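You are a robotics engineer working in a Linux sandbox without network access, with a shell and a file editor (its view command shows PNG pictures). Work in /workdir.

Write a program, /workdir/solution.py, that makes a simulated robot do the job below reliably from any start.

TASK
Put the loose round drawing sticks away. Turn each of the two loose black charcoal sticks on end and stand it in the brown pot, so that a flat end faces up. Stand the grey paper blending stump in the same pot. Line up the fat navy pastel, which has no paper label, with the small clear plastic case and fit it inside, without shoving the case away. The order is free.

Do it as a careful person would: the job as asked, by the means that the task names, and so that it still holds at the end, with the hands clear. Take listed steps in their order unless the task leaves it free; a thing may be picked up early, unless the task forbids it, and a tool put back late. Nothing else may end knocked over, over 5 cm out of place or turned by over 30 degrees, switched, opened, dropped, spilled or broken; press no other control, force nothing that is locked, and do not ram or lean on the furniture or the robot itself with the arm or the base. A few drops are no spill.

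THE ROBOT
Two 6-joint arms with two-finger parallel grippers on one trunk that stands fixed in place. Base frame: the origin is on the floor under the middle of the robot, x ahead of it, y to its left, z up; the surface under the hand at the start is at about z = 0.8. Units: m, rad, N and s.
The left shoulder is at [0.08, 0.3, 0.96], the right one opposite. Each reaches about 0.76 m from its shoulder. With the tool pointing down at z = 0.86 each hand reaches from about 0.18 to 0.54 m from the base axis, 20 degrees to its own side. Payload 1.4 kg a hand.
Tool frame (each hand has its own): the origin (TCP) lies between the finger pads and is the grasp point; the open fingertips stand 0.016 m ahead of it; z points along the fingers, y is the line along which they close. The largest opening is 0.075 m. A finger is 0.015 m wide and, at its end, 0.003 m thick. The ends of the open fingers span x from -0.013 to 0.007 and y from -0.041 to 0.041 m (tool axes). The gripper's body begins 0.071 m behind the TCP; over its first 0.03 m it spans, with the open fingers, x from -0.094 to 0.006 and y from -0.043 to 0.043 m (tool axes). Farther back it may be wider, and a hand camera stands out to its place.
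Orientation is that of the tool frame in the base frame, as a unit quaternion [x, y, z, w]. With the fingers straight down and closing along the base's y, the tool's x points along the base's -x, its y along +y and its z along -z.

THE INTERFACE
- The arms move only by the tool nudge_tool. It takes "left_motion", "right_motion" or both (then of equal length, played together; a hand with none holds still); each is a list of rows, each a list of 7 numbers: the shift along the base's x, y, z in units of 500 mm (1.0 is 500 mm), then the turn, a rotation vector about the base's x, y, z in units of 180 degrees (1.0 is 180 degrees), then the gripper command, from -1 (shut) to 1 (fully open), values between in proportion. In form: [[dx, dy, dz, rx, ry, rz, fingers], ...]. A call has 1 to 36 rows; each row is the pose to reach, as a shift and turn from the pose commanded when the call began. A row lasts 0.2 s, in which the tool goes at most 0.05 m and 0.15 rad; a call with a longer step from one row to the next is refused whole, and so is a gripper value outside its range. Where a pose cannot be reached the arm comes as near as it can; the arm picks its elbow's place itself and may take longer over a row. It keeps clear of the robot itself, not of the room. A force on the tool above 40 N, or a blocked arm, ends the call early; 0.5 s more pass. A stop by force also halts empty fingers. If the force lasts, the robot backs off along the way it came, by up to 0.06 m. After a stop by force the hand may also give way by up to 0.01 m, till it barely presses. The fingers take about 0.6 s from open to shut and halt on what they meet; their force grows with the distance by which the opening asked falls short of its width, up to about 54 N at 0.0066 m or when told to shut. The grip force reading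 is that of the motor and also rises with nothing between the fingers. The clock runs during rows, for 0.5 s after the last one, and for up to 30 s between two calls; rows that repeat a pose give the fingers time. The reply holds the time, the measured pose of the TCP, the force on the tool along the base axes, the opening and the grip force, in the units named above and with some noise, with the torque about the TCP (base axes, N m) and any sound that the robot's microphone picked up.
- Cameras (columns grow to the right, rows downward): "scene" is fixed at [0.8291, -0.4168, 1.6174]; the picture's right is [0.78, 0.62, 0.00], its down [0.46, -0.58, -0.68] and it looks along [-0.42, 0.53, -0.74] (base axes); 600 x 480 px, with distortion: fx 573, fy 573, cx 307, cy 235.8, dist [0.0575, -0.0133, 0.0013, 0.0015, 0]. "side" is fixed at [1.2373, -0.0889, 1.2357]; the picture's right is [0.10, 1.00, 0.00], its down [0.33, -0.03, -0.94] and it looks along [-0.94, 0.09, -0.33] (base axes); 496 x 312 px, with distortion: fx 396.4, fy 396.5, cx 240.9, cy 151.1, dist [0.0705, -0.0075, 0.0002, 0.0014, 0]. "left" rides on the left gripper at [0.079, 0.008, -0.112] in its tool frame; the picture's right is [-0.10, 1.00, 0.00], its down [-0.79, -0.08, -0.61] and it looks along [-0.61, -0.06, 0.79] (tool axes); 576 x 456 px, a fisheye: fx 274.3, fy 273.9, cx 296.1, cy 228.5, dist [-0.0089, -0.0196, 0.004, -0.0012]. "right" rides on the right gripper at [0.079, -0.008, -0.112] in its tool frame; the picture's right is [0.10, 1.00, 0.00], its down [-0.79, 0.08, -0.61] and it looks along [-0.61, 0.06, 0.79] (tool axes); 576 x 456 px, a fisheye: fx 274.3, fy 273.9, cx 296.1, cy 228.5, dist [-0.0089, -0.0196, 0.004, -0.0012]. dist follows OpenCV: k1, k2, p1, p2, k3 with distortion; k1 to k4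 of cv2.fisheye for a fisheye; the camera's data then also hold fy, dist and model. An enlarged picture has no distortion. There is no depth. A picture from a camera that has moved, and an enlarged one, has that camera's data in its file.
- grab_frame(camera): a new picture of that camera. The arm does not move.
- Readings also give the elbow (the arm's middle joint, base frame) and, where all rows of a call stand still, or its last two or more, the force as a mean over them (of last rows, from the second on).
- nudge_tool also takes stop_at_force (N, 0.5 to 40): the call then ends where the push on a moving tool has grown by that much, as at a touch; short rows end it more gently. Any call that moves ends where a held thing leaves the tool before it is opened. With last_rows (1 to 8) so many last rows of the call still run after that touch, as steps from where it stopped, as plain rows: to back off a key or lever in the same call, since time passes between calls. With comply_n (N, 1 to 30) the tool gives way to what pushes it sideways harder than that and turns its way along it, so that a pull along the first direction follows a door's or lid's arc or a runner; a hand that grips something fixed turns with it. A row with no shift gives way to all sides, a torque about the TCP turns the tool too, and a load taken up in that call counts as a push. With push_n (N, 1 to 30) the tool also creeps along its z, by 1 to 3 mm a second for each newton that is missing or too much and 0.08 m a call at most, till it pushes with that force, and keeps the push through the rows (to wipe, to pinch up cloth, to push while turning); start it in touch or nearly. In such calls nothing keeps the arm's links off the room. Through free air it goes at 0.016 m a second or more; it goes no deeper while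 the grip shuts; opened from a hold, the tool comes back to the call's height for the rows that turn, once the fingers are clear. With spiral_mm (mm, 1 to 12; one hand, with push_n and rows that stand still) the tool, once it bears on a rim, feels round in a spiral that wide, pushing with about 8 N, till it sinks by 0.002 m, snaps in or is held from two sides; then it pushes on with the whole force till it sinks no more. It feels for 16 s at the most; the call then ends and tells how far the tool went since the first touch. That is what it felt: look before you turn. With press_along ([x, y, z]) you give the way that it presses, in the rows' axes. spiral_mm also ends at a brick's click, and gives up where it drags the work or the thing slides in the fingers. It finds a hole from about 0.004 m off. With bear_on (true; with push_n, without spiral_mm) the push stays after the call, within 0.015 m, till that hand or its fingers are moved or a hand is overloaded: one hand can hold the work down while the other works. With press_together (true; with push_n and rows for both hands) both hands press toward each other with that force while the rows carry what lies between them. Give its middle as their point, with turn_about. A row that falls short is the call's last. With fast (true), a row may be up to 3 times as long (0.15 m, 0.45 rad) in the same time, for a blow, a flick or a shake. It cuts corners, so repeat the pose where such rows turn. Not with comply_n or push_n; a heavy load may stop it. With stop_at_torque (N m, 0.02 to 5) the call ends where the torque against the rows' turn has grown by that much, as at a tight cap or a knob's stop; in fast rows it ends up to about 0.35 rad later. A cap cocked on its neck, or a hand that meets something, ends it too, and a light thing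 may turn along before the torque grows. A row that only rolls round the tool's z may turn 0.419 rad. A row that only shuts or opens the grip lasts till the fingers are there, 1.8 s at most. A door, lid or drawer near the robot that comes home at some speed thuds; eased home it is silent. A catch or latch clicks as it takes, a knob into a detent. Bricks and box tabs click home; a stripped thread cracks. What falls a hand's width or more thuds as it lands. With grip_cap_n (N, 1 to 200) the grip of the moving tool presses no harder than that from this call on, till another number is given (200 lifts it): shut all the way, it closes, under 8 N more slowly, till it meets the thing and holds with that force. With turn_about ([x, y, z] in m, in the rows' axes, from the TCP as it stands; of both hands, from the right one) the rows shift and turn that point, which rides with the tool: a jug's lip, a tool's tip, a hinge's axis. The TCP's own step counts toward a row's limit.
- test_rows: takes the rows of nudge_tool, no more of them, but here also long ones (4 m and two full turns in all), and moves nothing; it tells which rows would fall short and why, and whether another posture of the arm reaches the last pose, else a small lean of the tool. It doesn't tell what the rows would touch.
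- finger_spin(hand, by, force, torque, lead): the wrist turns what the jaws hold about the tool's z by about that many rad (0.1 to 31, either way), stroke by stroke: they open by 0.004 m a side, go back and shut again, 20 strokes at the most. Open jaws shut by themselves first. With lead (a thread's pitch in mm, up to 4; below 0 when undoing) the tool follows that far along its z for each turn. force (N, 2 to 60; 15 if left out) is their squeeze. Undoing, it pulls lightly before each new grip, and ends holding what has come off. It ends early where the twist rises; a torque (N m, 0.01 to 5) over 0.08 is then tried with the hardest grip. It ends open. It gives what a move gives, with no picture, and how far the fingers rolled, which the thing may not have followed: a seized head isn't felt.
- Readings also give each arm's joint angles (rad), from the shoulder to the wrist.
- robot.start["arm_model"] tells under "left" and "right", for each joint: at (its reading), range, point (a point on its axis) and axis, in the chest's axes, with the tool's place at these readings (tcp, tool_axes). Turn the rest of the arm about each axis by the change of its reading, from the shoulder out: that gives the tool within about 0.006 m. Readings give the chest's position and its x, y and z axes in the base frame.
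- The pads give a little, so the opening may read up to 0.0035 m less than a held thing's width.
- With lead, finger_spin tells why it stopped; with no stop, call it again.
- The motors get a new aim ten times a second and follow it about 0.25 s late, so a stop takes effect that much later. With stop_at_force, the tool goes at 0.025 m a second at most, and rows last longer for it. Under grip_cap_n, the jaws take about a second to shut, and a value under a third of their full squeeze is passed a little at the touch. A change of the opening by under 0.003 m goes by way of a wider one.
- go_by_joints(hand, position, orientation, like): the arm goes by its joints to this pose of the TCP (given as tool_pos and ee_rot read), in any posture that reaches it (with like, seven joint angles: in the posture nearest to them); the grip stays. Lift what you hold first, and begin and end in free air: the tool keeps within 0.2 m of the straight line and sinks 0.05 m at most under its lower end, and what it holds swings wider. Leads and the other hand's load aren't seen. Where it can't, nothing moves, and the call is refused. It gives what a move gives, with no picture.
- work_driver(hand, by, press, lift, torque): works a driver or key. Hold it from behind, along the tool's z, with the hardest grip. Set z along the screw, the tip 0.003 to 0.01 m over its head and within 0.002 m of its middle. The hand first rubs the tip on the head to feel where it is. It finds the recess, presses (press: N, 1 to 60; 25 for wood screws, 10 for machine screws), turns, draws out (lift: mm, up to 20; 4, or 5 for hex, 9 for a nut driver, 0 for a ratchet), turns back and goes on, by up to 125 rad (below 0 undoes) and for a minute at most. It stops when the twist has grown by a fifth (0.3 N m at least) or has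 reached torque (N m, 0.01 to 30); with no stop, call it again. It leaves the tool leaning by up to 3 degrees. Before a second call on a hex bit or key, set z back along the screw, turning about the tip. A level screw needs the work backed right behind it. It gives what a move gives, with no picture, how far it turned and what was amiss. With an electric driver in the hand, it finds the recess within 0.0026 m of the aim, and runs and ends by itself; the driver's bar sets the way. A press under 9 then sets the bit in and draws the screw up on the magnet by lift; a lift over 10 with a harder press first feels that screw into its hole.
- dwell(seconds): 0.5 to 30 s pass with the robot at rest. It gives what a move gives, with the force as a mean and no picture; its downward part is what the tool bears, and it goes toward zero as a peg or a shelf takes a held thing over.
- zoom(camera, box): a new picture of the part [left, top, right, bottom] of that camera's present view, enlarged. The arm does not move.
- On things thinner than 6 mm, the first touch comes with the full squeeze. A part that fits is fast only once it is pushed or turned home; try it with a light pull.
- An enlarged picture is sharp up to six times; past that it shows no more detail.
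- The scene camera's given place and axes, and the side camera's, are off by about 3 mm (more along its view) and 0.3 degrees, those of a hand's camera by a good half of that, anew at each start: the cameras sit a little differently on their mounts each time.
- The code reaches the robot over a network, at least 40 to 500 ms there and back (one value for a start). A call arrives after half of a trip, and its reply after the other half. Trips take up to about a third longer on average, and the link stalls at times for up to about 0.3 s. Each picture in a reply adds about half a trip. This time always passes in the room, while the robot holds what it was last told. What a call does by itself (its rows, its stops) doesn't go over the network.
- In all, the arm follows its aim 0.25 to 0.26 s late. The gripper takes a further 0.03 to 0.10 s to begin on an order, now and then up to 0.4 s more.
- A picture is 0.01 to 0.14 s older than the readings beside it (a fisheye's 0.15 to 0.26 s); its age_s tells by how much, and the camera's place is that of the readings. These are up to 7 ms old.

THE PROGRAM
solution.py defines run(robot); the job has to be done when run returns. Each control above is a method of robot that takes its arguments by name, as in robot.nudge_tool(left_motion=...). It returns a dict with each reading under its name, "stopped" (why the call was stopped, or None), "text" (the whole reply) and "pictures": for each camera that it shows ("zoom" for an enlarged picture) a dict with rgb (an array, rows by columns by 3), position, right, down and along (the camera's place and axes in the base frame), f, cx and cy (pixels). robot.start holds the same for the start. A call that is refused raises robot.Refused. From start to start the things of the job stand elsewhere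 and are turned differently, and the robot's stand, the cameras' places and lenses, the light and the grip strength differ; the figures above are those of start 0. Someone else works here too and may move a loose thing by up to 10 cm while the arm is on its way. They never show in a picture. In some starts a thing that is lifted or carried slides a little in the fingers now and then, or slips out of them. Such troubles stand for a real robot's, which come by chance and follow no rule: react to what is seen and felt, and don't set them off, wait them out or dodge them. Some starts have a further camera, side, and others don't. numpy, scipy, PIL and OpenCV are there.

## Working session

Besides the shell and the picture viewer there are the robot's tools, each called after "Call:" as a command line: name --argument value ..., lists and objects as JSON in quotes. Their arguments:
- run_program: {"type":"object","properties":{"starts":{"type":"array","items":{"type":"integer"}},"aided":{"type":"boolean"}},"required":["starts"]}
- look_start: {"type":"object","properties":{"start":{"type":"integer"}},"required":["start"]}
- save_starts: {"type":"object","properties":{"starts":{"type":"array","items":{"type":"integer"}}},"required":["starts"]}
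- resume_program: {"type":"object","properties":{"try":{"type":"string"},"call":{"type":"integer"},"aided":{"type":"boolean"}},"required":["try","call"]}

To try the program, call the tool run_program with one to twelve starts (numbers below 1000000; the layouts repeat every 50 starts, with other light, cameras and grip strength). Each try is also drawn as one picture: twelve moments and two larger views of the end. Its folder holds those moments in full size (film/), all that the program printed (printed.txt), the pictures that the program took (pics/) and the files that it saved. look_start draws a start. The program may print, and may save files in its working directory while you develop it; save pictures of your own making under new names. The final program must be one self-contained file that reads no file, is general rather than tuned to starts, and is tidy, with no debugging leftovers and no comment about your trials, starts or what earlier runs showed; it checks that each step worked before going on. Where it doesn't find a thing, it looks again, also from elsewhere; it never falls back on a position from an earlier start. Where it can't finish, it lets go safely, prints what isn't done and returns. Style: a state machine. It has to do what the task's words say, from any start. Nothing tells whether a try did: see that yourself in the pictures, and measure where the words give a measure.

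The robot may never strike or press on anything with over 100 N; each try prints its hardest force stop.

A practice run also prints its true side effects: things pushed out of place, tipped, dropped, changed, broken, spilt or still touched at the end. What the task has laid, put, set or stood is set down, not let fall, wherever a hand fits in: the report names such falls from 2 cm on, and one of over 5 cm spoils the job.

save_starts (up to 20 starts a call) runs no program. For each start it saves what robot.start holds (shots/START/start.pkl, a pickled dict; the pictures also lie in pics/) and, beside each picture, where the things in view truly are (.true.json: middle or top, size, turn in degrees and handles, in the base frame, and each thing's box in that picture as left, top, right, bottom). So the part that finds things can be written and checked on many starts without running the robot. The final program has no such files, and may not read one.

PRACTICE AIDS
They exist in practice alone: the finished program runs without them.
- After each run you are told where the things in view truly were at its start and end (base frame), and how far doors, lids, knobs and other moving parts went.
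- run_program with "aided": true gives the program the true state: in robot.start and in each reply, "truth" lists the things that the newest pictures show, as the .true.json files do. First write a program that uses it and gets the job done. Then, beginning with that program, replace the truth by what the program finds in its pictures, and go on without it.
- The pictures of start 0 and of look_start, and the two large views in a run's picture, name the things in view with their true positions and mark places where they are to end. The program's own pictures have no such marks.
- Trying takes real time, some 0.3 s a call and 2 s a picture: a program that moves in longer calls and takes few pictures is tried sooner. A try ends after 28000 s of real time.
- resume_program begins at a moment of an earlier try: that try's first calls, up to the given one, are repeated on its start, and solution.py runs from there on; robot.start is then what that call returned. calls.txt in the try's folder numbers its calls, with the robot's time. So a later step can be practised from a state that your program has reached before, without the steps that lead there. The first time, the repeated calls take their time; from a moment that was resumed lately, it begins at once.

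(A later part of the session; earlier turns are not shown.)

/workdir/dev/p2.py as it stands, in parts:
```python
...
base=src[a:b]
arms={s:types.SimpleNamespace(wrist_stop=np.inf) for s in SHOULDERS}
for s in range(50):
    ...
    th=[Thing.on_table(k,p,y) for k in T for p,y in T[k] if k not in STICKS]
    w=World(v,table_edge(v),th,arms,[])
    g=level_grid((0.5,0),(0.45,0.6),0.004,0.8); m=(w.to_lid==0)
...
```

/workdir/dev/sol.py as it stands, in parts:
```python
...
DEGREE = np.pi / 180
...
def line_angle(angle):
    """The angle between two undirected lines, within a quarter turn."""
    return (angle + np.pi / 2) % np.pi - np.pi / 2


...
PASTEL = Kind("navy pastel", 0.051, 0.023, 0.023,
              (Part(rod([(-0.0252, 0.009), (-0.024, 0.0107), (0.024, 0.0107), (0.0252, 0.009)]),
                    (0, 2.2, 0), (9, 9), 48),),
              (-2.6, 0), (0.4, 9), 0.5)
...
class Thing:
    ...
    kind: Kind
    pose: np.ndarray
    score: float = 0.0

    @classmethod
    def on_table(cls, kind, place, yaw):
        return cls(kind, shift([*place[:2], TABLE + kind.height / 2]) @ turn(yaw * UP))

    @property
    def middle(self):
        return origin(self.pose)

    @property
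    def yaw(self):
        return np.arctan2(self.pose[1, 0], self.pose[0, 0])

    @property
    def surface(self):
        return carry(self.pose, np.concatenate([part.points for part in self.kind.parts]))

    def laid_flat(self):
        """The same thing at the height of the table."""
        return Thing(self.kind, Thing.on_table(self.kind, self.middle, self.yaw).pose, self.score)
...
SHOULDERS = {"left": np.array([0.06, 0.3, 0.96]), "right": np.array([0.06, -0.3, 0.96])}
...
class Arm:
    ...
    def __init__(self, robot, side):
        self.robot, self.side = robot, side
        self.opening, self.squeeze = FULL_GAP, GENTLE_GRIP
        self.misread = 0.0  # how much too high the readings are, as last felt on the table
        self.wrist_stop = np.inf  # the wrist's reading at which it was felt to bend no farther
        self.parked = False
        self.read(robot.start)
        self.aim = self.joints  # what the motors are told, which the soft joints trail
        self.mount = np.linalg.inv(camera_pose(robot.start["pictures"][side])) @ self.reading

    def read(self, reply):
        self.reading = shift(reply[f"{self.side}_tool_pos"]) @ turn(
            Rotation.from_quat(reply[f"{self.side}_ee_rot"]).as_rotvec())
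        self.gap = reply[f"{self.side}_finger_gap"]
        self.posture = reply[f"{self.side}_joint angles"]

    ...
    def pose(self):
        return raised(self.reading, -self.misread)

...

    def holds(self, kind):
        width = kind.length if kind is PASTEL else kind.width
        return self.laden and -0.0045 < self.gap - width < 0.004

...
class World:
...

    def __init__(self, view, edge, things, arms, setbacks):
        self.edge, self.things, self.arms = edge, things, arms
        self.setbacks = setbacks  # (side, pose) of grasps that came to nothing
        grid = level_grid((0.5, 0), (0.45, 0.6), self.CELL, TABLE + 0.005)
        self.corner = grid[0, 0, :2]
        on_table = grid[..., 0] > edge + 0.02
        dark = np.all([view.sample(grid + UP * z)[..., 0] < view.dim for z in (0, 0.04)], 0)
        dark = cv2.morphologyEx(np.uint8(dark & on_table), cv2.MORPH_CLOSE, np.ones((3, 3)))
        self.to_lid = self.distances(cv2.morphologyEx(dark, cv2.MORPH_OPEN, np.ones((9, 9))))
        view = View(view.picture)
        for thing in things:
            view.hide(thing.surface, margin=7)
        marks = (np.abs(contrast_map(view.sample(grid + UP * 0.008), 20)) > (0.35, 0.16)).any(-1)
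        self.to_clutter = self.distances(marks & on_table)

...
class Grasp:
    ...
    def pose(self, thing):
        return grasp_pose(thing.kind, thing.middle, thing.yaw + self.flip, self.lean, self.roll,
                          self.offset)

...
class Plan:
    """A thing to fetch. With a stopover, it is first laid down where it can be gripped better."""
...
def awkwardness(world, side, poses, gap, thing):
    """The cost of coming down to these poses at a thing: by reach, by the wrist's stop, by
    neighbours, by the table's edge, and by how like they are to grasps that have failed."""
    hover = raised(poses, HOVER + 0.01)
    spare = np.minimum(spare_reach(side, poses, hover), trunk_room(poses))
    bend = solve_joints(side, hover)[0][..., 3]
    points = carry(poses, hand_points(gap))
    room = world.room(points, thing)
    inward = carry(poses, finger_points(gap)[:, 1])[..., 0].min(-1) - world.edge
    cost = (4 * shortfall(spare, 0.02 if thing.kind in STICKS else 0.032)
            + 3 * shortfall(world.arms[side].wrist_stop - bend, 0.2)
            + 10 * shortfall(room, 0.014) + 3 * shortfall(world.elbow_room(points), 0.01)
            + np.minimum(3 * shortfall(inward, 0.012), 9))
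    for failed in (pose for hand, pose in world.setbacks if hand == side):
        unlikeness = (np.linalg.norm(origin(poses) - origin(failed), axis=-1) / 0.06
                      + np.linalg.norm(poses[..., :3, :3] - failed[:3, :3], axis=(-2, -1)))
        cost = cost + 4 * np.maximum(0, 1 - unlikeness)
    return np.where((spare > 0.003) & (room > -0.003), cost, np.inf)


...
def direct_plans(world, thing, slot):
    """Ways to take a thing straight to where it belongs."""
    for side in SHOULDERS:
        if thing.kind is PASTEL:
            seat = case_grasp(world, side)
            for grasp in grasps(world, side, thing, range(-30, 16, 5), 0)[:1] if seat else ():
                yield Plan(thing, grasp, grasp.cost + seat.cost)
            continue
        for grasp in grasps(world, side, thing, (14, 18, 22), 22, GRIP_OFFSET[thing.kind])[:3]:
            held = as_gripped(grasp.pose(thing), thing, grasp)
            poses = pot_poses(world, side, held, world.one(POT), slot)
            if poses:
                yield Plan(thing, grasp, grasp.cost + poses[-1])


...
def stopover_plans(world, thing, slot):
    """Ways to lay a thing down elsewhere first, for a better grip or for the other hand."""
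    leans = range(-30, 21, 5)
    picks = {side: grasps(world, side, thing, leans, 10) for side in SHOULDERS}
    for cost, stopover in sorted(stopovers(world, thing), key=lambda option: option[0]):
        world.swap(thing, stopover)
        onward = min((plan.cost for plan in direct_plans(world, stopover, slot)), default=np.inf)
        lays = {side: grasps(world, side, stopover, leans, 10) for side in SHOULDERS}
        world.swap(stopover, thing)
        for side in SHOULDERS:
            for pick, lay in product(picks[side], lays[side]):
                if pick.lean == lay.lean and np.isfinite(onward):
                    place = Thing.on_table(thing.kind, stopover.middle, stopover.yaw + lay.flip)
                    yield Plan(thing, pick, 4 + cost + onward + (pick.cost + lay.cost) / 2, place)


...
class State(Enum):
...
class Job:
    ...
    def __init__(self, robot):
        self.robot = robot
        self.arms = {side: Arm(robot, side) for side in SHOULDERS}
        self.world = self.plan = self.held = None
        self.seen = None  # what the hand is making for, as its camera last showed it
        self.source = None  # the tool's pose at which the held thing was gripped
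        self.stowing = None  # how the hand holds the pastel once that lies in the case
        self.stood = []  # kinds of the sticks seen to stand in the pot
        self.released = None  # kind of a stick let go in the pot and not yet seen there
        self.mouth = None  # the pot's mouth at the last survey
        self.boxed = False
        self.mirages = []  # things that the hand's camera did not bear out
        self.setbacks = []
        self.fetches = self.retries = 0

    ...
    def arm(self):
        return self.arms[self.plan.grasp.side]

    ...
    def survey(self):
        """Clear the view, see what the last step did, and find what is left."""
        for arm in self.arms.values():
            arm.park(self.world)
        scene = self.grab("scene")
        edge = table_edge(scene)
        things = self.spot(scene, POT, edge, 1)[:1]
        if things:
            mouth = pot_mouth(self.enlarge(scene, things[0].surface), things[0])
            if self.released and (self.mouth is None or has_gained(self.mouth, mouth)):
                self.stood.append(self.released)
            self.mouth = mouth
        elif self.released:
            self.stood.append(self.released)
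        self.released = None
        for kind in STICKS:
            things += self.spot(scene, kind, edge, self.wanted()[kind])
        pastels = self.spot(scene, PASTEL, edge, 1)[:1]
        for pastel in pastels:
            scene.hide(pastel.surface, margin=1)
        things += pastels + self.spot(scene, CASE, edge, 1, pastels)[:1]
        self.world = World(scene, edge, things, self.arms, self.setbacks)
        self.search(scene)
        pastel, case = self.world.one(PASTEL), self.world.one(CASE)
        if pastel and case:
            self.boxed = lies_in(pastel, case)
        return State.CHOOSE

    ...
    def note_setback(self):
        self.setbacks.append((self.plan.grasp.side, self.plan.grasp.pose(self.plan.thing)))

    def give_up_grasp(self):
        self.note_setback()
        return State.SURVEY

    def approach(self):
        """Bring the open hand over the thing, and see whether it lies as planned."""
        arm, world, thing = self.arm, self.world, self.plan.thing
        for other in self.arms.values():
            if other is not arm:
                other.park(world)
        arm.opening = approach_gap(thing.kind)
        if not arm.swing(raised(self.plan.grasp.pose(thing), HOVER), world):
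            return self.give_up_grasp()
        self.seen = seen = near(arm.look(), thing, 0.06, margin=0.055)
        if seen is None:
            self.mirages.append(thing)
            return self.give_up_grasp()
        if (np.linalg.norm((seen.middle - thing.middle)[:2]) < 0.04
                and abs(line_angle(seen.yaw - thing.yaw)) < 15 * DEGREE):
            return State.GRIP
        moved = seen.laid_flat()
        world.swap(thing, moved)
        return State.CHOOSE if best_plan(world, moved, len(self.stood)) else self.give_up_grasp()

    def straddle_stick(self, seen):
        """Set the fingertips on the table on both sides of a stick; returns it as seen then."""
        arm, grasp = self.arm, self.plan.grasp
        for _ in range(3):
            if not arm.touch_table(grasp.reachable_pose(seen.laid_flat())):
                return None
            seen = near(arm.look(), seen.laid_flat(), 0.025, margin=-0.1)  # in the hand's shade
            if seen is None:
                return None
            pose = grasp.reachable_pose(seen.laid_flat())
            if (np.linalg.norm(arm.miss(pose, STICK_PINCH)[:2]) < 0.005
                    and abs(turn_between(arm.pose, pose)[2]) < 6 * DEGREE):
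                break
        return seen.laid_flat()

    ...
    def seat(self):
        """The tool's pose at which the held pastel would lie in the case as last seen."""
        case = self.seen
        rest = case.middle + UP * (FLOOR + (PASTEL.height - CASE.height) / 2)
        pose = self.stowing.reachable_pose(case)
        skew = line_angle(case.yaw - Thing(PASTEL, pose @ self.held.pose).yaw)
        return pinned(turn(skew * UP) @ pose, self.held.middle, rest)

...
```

```bash
cd /workdir; python - <<'EOF'
def sub(p,a,b):
    s=open(p).read(); assert s.count(a)==1,(p,a,s.count(a)); open(p,'w').write(s.replace(a,b))
sub('src/c_arm.py','''        self.parked = False
        self.read(robot.start)
''','''        self.setbacks = []  # poses of grasps that came to nothing
        self.parked = False
        self.read(robot.start)
''')
sub('src/c_arm.py','''    def holds(self, kind):
''','''    @property
    def distrust(self):
        """The cost of using this arm, once more than one of its errands has failed."""
        return 2 * len(self.setbacks[1:])

    def holds(self, kind):
''')
sub('src/d_plan.py','things, arms, setbacks):','things, arms):')
sub('src/d_plan.py','''        self.setbacks = setbacks  # (side, pose) of grasps that came to nothing
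''','')
sub('src/d_plan.py','for failed in (pose for hand, pose in world.setbacks if hand == side):','for failed in world.arms[side].setbacks:')
sub('src/d_plan.py','''    for side in SHOULDERS:
        if thing.kind is PASTEL:''','''    for side, arm in world.arms.items():
        if thing.kind is PASTEL:''')
sub('src/d_plan.py','grasp.cost + seat.cost)','grasp.cost + seat.cost + arm.distrust)')
sub('src/d_plan.py','grasp.cost + poses[-1])','grasp.cost + poses[-1] + arm.distrust)')
sub('src/d_plan.py','''        for side in SHOULDERS:
            for pick, lay in product(picks[side], lays[side]):''','''        for side, arm in world.arms.items():
            for pick, lay in product(picks[side], lays[side]):''')
sub('src/d_plan.py','''                    yield Plan(thing, pick, 4 + cost + onward + (pick.cost + lay.cost) / 2, place)
''','''                    handling = 4 + (pick.cost + lay.cost + arm.distrust) / 2
                    yield Plan(thing, pick, handling + cost + onward, place)
''')
sub('src/e_job.py','self.arms, self.setbacks)','self.arms)')
sub('src/e_job.py','''        self.setbacks = []
''','')
sub('src/e_job.py','self.setbacks.append((self.plan.grasp.side, self.plan.grasp.pose(self.plan.thing)))','self.arm.setbacks.append(self.plan.grasp.pose(self.plan.thing))')
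s=open('src/e_job.py').read()
a=s.index('        if (np.linalg.norm((seen.middle - thing.middle)[:2]) < 0.04'); b=s.index('    def straddle_stick')
s=s[:a]+'''        leeway = 0.038 + 0.006 * len(arm.setbacks)  # an arm that keeps missing misreads its place
        if (np.linalg.norm((seen.middle - thing.middle)[:2]) > leeway
                or abs(line_angle(seen.yaw - thing.yaw)) > 15 * DEGREE):
            return self.give_up_grasp()
        return State.GRIP

'''+s[b:]
open('src/e_job.py','w').write(s)
EOF
sed -i 's/th,arms,\[\])/th,arms)/; s/wrist_stop=np.inf/wrist_stop=np.inf,setbacks=[],distrust=0/' dev/p2.py
sh dev/build.sh; awk 'length>100' src/*.py; grep -n "setbacks" dev/hook.py; python -m pyflakes dev/sol.py 2>&1 | head; sed -n '/    def approach/,/def straddle_stick/p' src/e_job.py
```

```text
python3.13: No module named pyflakes
    def approach(self):
        """Bring the open hand over the thing, and see whether it lies as planned."""
        arm, world, thing = self.arm, self.world, self.plan.thing
        for other in self.arms.values():
            if other is not arm:
                other.park(world)
        arm.opening = approach_gap(thing.kind)
        if not arm.swing(raised(self.plan.grasp.pose(thing), HOVER), world):
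            return self.give_up_grasp()
        self.seen = seen = near(arm.look(), thing, 0.06, margin=0.055)
        if seen is None:
            self.mirages.append(thing)
            return self.give_up_grasp()
        leeway = 0.038 + 0.006 * len(arm.setbacks)  # an arm that keeps missing misreads its place
        if (np.linalg.norm((seen.middle - thing.middle)[:2]) > leeway
                or abs(line_angle(seen.yaw - thing.yaw)) > 15 * DEGREE):
            return self.give_up_grasp()
        return State.GRIP

    def straddle_stick(self, seen):
```

Call:
run_program --starts '[320,403,409,500,539,606,614,625]' --aided true

```text
start 320: the program ran to its end; ended at 365 s after 165 calls; force stops 0; side effects: none; picture: runs/060_start320/film.png
truly, at the start (base frame, m): charcoal stick middle [0.55, 0.16, 0.805], turned -90.0 degrees; brush water pot middle [0.73, 0.042, 0.842], turned -101.0 degrees; charcoal stick middle [0.507, 0.241, 0.805], turned -71.0 degrees; paper blending stump middle [0.361, 0.168, 0.807], turned -167.0 degrees; fat pastel middle [0.422, -0.07, 0.811], turned 79.0 degrees; clear case top [0.428, 0.024, 0.804], turned 157.0 degrees; square pastel middle [0.61, -0.404, 0.815], turned -90.0 degrees; green working pastel middle [0.644, 0.277, 0.812], turned -7.0 degrees; blue working pastel middle [0.644, 0.349, 0.812], turned -7.0 degrees; pastel dish middle [0.65, 0.33, 0.807], turned -94.0 degrees; yellow working pastel middle [0.656, 0.313, 0.812], turned -1.0 degrees; square pastel middle [0.61, -0.451, 0.815], turned -90.0 degrees; red working pastel middle [0.656, 0.385, 0.812], turned -1.0 degrees; square pastel middle [0.63, -0.45, 0.815], turned -90.0 degrees; clear pastel case middle [0.428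, 0.024, 0.813], turned 157.0 degrees; square pastel middle [0.61, -0.498, 0.815], turned -89.0 degrees
truly, at the end (base frame, m): charcoal stick middle [0.73, 0.021, 0.865], turned 94.0 degrees; brush water pot middle [0.73, 0.042, 0.842], turned -101.0 degrees; charcoal stick middle [0.749, 0.041, 0.861], turned 126.0 degrees; paper blending stump middle [0.741, 0.022, 0.874], turned 93.0 degrees; fat pastel middle [0.434, 0.026, 0.815], turned 160.0 degrees; clear case top [0.43, 0.027, 0.804], turned 160.0 degrees; square pastel middle [0.61, -0.451, 0.815], turned -90.0 degrees; square pastel middle [0.61, -0.404, 0.815], turned -90.0 degrees; square pastel middle [0.61, -0.498, 0.815], turned -89.0 degrees; square pastel middle [0.61, -0.544, 0.815], turned -90.0 degrees; square pastel middle [0.63, -0.45, 0.815], turned -90.0 degrees; square pastel middle [0.63, -0.404, 0.815], turned -89.0 degrees; square pastel middle [0.63, -0.498, 0.814], turned -90.0 degrees; square pastel middle [0.61, -0.592, 0.815], turned -90.0 degrees; square pastel middle [0.63, -0.545, 0.814], turned -90.0 degrees; square pastel middle [0.65, -0.45, 0.815], turned -90.0 degrees
Everything is put away.
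ap gr st ap gr st ap gr st ap gr al re al in t=358

start 403: the program ran to its end; ended at 284 s after 150 calls; force stops 0; side effects: none; picture: runs/060_start403/film.png
truly, at the start (base frame, m): charcoal stick middle [0.502, 0.041, 0.805], turned 122.0 degrees; brush water pot middle [0.744, 0.005, 0.842], turned 67.0 degrees; charcoal stick middle [0.455, 0.162, 0.805], turned -20.0 degrees; paper blending stump middle [0.433, -0.009, 0.807], turned 86.0 degrees; fat pastel middle [0.311, -0.136, 0.811], turned 79.0 degrees; clear case top [0.432, -0.256, 0.804], turned -179.0 degrees; clear pastel case middle [0.432, -0.256, 0.813], turned -179.0 degrees; blue working pastel middle [0.594, 0.249, 0.812], turned -7.0 degrees; red working pastel middle [0.606, 0.285, 0.812], turned -1.0 degrees; pastel dish middle [0.6, 0.23, 0.807], turned -94.0 degrees; yellow working pastel middle [0.606, 0.213, 0.812], turned -1.0 degrees; green working pastel middle [0.594, 0.177, 0.812], turned -7.0 degrees; square pastel middle [0.56, -0.504, 0.815], turned -90.0 degrees; sanguine pastel pencil middle [0.64, 0.42, 0.804], turned -2.0 degrees; square pastel middle [0.58, -0.504, 0.815], turned -89.0 degrees; square pastel middle [0.6, -0.503, 0.815], turned -90.0 degrees
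truly, at the end (base frame, m): charcoal stick middle [0.76, 0.022, 0.865], turned -172.0 degrees; brush water pot middle [0.744, 0.005, 0.842], turned 67.0 degrees; charcoal stick middle [0.74, -0.016, 0.865], turned 72.0 degrees; paper blending stump middle [0.728, 0.022, 0.875], turned 135.0 degrees; fat pastel middle [0.436, -0.256, 0.815], turned 4.0 degrees; clear case top [0.436, -0.256, 0.804], turned -179.0 degrees; clear pastel case middle [0.436, -0.256, 0.813], turned -179.0 degrees; square pastel middle [0.56, -0.504, 0.815], turned -90.0 degrees; square pastel middle [0.56, -0.551, 0.815], turned -90.0 degrees; square pastel middle [0.58, -0.504, 0.815], turned -89.0 degrees; square pastel middle [0.56, -0.598, 0.815], turned -89.0 degrees; square pastel middle [0.58, -0.55, 0.815], turned -90.0 degrees; square pastel middle [0.6, -0.503, 0.815], turned -90.0 degrees; square pastel middle [0.58, -0.598, 0.814], turned -90.0 degrees; square pastel middle [0.56, -0.644, 0.815], turned -90.0 degrees; square pastel middle [0.6, -0.55, 0.815], turned -90.0 degrees
Everything is put away.
ap gr st ap gr st ap gr st ap gr al in t=280

start 409: the program ran to its end; ended at 362 s after 195 calls; force stops 0; side effects: none; picture: runs/060_start409/film.png
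truly, at the start (base frame, m): charcoal stick middle [0.493, 0.051, 0.805], turned -59.0 degrees; brush water pot middle [0.593, 0.026, 0.842], turned -4.0 degrees; charcoal stick middle [0.441, 0.229, 0.805], turned 121.0 degrees; paper blending stump middle [0.303, 0.22, 0.807], turned 40.0 degrees; fat pastel middle [0.359, -0.161, 0.811], turned -10.0 degrees; clear case top [0.4, 0.005, 0.804], turned -97.0 degrees; square pastel middle [0.56, -0.404, 0.815], turned -90.0 degrees; green working pastel middle [0.594, 0.277, 0.812], turned -7.0 degrees; blue working pastel middle [0.594, 0.349, 0.812], turned -7.0 degrees; square pastel middle [0.58, -0.404, 0.815], turned -89.0 degrees; yellow working pastel middle [0.606, 0.313, 0.812], turned -1.0 degrees; pastel dish middle [0.6, 0.33, 0.807], turned -94.0 degrees; square pastel middle [0.56, -0.451, 0.815], turned -90.0 degrees; red working pastel middle [0.606, 0.385, 0.812], turned -1.0 degrees; square pastel middle [0.58, -0.45, 0.815], turned -90.0 degrees; square pastel middle [0.56, -0.498, 0.815], turned -89.0 degrees
truly, at the end (base frame, m): charcoal stick middle [0.599, 0.038, 0.866], turned 8.0 degrees; brush water pot middle [0.593, 0.026, 0.842], turned -4.0 degrees; charcoal stick middle [0.574, 0.027, 0.862], turned 128.0 degrees; paper blending stump middle [0.597, 0.013, 0.866], turned -63.0 degrees; fat pastel middle [0.396, 0.004, 0.815], turned -99.0 degrees; clear case top [0.397, 0.001, 0.804], turned -99.0 degrees; square pastel middle [0.56, -0.498, 0.815], turned -89.0 degrees; square pastel middle [0.56, -0.451, 0.815], turned -90.0 degrees; square pastel middle [0.56, -0.544, 0.815], turned -90.0 degrees; square pastel middle [0.56, -0.404, 0.815], turned -90.0 degrees; square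 pastel middle [0.56, -0.592, 0.815], turned -90.0 degrees; square pastel middle [0.58, -0.498, 0.814], turned -90.0 degrees; square pastel middle [0.58, -0.45, 0.815], turned -90.0 degrees; square pastel middle [0.58, -0.545, 0.814], turned -90.0 degrees; square pastel middle [0.58, -0.404, 0.815], turned -89.0 degrees; square pastel middle [0.58, -0.592, 0.815], turned -90.0 degrees
Everything is put away.
ap gr st ap gr st ap gr la ap gr st ap gr al in t=356

start 500: the program ran to its end; ended at 333 s after 193 calls; force stops 0; side effects: none; picture: runs/060_start500/film.png
truly, at the start (base frame, m): charcoal stick middle [0.475, 0.176, 0.805], turned 107.0 degrees; brush water pot middle [0.737, 0.094, 0.842], turned -79.0 degrees; charcoal stick middle [0.398, 0.104, 0.805], turned 85.0 degrees; paper blending stump middle [0.345, 0.214, 0.807], turned 91.0 degrees; fat pastel middle [0.473, 0.034, 0.811], turned 58.0 degrees; clear case top [0.469, -0.121, 0.804], turned -170.0 degrees; square pastel middle [0.56, -0.404, 0.815], turned -90.0 degrees; clear pastel case middle [0.469, -0.121, 0.813], turned -170.0 degrees; green working pastel middle [0.594, 0.277, 0.812], turned -7.0 degrees; blue working pastel middle [0.594, 0.349, 0.812], turned -7.0 degrees; square pastel middle [0.58, -0.404, 0.815], turned -89.0 degrees; yellow working pastel middle [0.606, 0.313, 0.812], turned -1.0 degrees; pastel dish middle [0.6, 0.33, 0.807], turned -94.0 degrees; square pastel middle [0.56, -0.451, 0.815], turned -90.0 degrees; square pastel middle [0.6, -0.403, 0.815], turned -90.0 degrees; red working pastel middle [0.606, 0.385, 0.812], turned -1.0 degrees
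truly, at the end (base frame, m): charcoal stick middle [0.723, 0.082, 0.862], turned 173.0 degrees; brush water pot middle [0.737, 0.094, 0.842], turned -79.0 degrees; charcoal stick middle [0.757, 0.094, 0.863], turned -37.0 degrees; paper blending stump middle [0.752, 0.082, 0.871], turned 141.0 degrees; fat pastel middle [0.469, -0.12, 0.815], turned 10.0 degrees; clear case top [0.468, -0.119, 0.804], turned -170.0 degrees; square pastel middle [0.56, -0.451, 0.815], turned -90.0 degrees; square pastel middle [0.56, -0.498, 0.815], turned -89.0 degrees; square pastel middle [0.56, -0.404, 0.815], turned -90.0 degrees; square pastel middle [0.58, -0.45, 0.815], turned -90.0 degrees; square pastel middle [0.58, -0.498, 0.814], turned -90.0 degrees; square pastel middle [0.58, -0.404, 0.815], turned -89.0 degrees; square pastel middle [0.58, -0.545, 0.814], turned -90.0 degrees; square pastel middle [0.6, -0.45, 0.815], turned -90.0 degrees; square pastel middle [0.6, -0.497, 0.815], turned -89.0 degrees; square pastel middle [0.6, -0.403, 0.815], turned -90.0 degrees
Everything is put away.
ap gr st ap gr st ap gr st ap gr al re al in t=327

start 539: the program ran to its end; ended at 342 s after 165 calls; force stops 0; side effects: none; picture: runs/060_start539/film.png
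truly, at the start (base frame, m): charcoal stick middle [0.47, -0.056, 0.805], turned 10.0 degrees; brush water pot middle [0.78, 0.037, 0.842], turned 157.0 degrees; charcoal stick middle [0.385, 0.02, 0.805], turned -6.0 degrees; paper blending stump middle [0.301, 0.174, 0.807], turned 101.0 degrees; fat pastel middle [0.375, -0.062, 0.811], turned -86.0 degrees; clear case top [0.382, -0.197, 0.804], turned 119.0 degrees; clear pastel case middle [0.382, -0.197, 0.813], turned 119.0 degrees; blue working pastel middle [0.594, 0.249, 0.812], turned -7.0 degrees; red working pastel middle [0.606, 0.285, 0.812], turned -1.0 degrees; pastel dish middle [0.6, 0.23, 0.807], turned -94.0 degrees; yellow working pastel middle [0.606, 0.213, 0.812], turned -1.0 degrees; green working pastel middle [0.594, 0.177, 0.812], turned -7.0 degrees; square pastel middle [0.56, -0.504, 0.815], turned -90.0 degrees; sanguine pastel pencil middle [0.64, 0.42, 0.804], turned -2.0 degrees; square pastel middle [0.58, -0.504, 0.815], turned -89.0 degrees; indigo pastel pencil middle [0.64, 0.455, 0.804], turned 2.0 degrees
truly, at the end (base frame, m): charcoal stick middle [0.775, 0.036, 0.866], turned -109.0 degrees; brush water pot middle [0.78, 0.037, 0.842], turned 157.0 degrees; charcoal stick middle [0.762, 0.031, 0.862], turned 154.0 degrees; paper blending stump middle [0.774, 0.06, 0.875], turned -94.0 degrees; fat pastel middle [0.383, -0.198, 0.815], turned -61.0 degrees; clear case top [0.382, -0.197, 0.804], turned 119.0 degrees; clear pastel case middle [0.382, -0.197, 0.813], turned 119.0 degrees; square pastel middle [0.56, -0.551, 0.815], turned -90.0 degrees; square pastel middle [0.56, -0.598, 0.815], turned -89.0 degrees; square pastel middle [0.58, -0.504, 0.815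], turned -89.0 degrees; square pastel middle [0.58, -0.55, 0.815], turned -90.0 degrees; square pastel middle [0.56, -0.644, 0.815], turned -90.0 degrees; square pastel middle [0.58, -0.598, 0.814], turned -90.0 degrees; square pastel middle [0.6, -0.503, 0.815], turned -90.0 degrees; square pastel middle [0.6, -0.55, 0.815], turned -90.0 degrees; square pastel middle [0.58, -0.645, 0.814], turned -90.0 degrees
Everything is put away.
ap gr st ap gr la ap gr st ap gr al in ap gr st t=336

start 606: the program ran to its end; ended at 298 s after 164 calls; force stops 0; side effects: none; picture: runs/060_start606/film.png
truly, at the start (base frame, m): charcoal stick middle [0.542, 0.121, 0.805], turned -81.0 degrees; brush water pot middle [0.65, -0.061, 0.842], turned -137.0 degrees; charcoal stick middle [0.342, 0.04, 0.805], turned 94.0 degrees; paper blending stump middle [0.405, -0.019, 0.807], turned -110.0 degrees; fat pastel middle [0.428, -0.183, 0.811], turned 178.0 degrees; clear case top [0.464, -0.263, 0.804], turned -152.0 degrees; clear pastel case middle [0.464, -0.263, 0.813], turned -152.0 degrees; blue working pastel middle [0.644, 0.249, 0.812], turned -7.0 degrees; red working pastel middle [0.656, 0.285, 0.812], turned -1.0 degrees; pastel dish middle [0.65, 0.23, 0.807], turned -94.0 degrees; yellow working pastel middle [0.656, 0.213, 0.812], turned -1.0 degrees; green working pastel middle [0.644, 0.177, 0.812], turned -7.0 degrees; sanguine pastel pencil middle [0.69, 0.42, 0.804], turned -2.0 degrees; square pastel middle [0.61, -0.551, 0.815], turned -90.0 degrees; indigo pastel pencil middle [0.69, 0.455, 0.804], turned 2.0 degrees; square pastel middle [0.63, -0.55, 0.815], turned -90.0 degrees
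truly, at the end (base frame, m): charcoal stick middle [0.665, -0.041, 0.866], turned -110.0 degrees; brush water pot middle [0.65, -0.061, 0.842], turned -137.0 degrees; charcoal stick middle [0.649, -0.08, 0.863], turned 103.0 degrees; paper blending stump middle [0.663, -0.081, 0.874], turned 93.0 degrees; fat pastel middle [0.465, -0.261, 0.815], turned 28.0 degrees; clear case top [0.464, -0.263, 0.804], turned -152.0 degrees; clear pastel case middle [0.464, -0.263, 0.813], turned -152.0 degrees; square pastel middle [0.61, -0.504, 0.815], turned -90.0 degrees; square pastel middle [0.61, -0.551, 0.815], turned -90.0 degrees; square pastel middle [0.61, -0.598, 0.815], turned -89.0 degrees; square pastel middle [0.63, -0.504, 0.815], turned -89.0 degrees; square pastel middle [0.63, -0.55, 0.815], turned -90.0 degrees; square pastel middle [0.61, -0.644, 0.815], turned -90.0 degrees; square pastel middle [0.63, -0.598, 0.814], turned -90.0 degrees
Everything is put away.
ap gr st ap gr st ap gr st ap gr al in t=294

start 614: the program ran to its end; ended at 360 s after 191 calls; force stops 0; side effects: none; picture: runs/060_start614/film.png
truly, at the start (base frame, m): charcoal stick middle [0.597, 0.037, 0.805], turned -58.0 degrees; brush water pot middle [0.735, -0.016, 0.842], turned 10.0 degrees; charcoal stick middle [0.517, -0.016, 0.805], turned -77.0 degrees; paper blending stump middle [0.383, -0.033, 0.807], turned -103.0 degrees; fat pastel middle [0.466, -0.137, 0.811], turned -8.0 degrees; clear case top [0.452, -0.248, 0.804], turned -32.0 degrees; clear pastel case middle [0.452, -0.248, 0.813], turned -32.0 degrees; blue working pastel middle [0.694, 0.249, 0.812], turned -7.0 degrees; red working pastel middle [0.706, 0.285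, 0.812], turned -1.0 degrees; pastel dish middle [0.7, 0.23, 0.807], turned -94.0 degrees; yellow working pastel middle [0.706, 0.213, 0.812], turned -1.0 degrees; green working pastel middle [0.694, 0.177, 0.812], turned -7.0 degrees; square pastel middle [0.66, -0.504, 0.815], turned -90.0 degrees; square pastel middle [0.68, -0.504, 0.815], turned -89.0 degrees; sanguine pastel pencil middle [0.74, 0.42, 0.804], turned -2.0 degrees; square pastel middle [0.66, -0.551, 0.815], turned -90.0 degrees
truly, at the end (base frame, m): charcoal stick middle [0.738, -0.003, 0.859], turned -132.0 degrees; brush water pot middle [0.735, -0.016, 0.842], turned 10.0 degrees; charcoal stick middle [0.753, -0.008, 0.862], turned -15.0 degrees; paper blending stump middle [0.741, -0.036, 0.872], turned 77.0 degrees; fat pastel middle [0.455, -0.249, 0.815], turned -33.0 degrees; clear case top [0.452, -0.248, 0.804], turned -33.0 degrees; clear pastel case middle [0.452, -0.248, 0.813], turned -33.0 degrees
Everything is put away.
ap gr st ap gr al in ap gr st ap gr la ap gr st t=354

start 625: the program ran to its end; ended at 378 s after 195 calls; force stops 0; side effects: none; picture: runs/060_start625/film.png
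truly, at the start (base frame, m): charcoal stick middle [0.46, 0.134, 0.805], turned -61.0 degrees; brush water pot middle [0.766, 0.075, 0.842], turned -133.0 degrees; charcoal stick middle [0.433, -0.012, 0.805], turned -132.0 degrees; paper blending stump middle [0.355, -0.019, 0.807], turned 91.0 degrees; fat pastel middle [0.3, -0.069, 0.811], turned 169.0 degrees; clear case top [0.401, -0.23, 0.804], turned 88.0 degrees; clear pastel case middle [0.401, -0.23, 0.813], turned 88.0 degrees; blue working pastel middle [0.594, 0.299, 0.812], turned -7.0 degrees; pastel dish middle [0.6, 0.28, 0.807], turned -94.0 degrees; green working pastel middle [0.594, 0.227, 0.812], turned -7.0 degrees; yellow working pastel middle [0.606, 0.263, 0.812], turned -1.0 degrees; red working pastel middle [0.606, 0.335, 0.812], turned -1.0 degrees; square pastel middle [0.56, -0.454, 0.815], turned -90.0 degrees; square pastel middle [0.58, -0.454, 0.815], turned -89.0 degrees; square pastel middle [0.6, -0.453, 0.815], turned -90.0 degrees; square pastel middle [0.56, -0.501, 0.815], turned -90.0 degrees
truly, at the end (base frame, m): charcoal stick middle [0.753, 0.061, 0.863], turned -99.0 degrees; brush water pot middle [0.766, 0.075, 0.842], turned -133.0 degrees; charcoal stick middle [0.773, 0.1, 0.866], turned -102.0 degrees; paper blending stump middle [0.749, 0.087, 0.871], turned -15.0 degrees; fat pastel middle [0.396, -0.234, 0.815], turned 90.0 degrees; clear case top [0.396, -0.23, 0.804], turned 89.0 degrees; clear pastel case middle [0.396, -0.23, 0.813], turned 89.0 degrees; square pastel middle [0.56, -0.454, 0.815], turned -90.0 degrees; square pastel middle [0.56, -0.501, 0.815], turned -90.0 degrees; square pastel middle [0.56, -0.548, 0.815], turned -89.0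 degrees; square pastel middle [0.58, -0.454, 0.815], turned -89.0 degrees; square pastel middle [0.56, -0.594, 0.815], turned -90.0 degrees; square pastel middle [0.58, -0.5, 0.815], turned -90.0 degrees; square pastel middle [0.58, -0.548, 0.814], turned -90.0 degrees; square pastel middle [0.56, -0.642, 0.815], turned -90.0 degrees; square pastel middle [0.58, -0.595, 0.814], turned -90.0 degrees
Everything is put away.
ap gr st ap gr la ap gr st ap gr al in ap gr la ap gr st t=372
```

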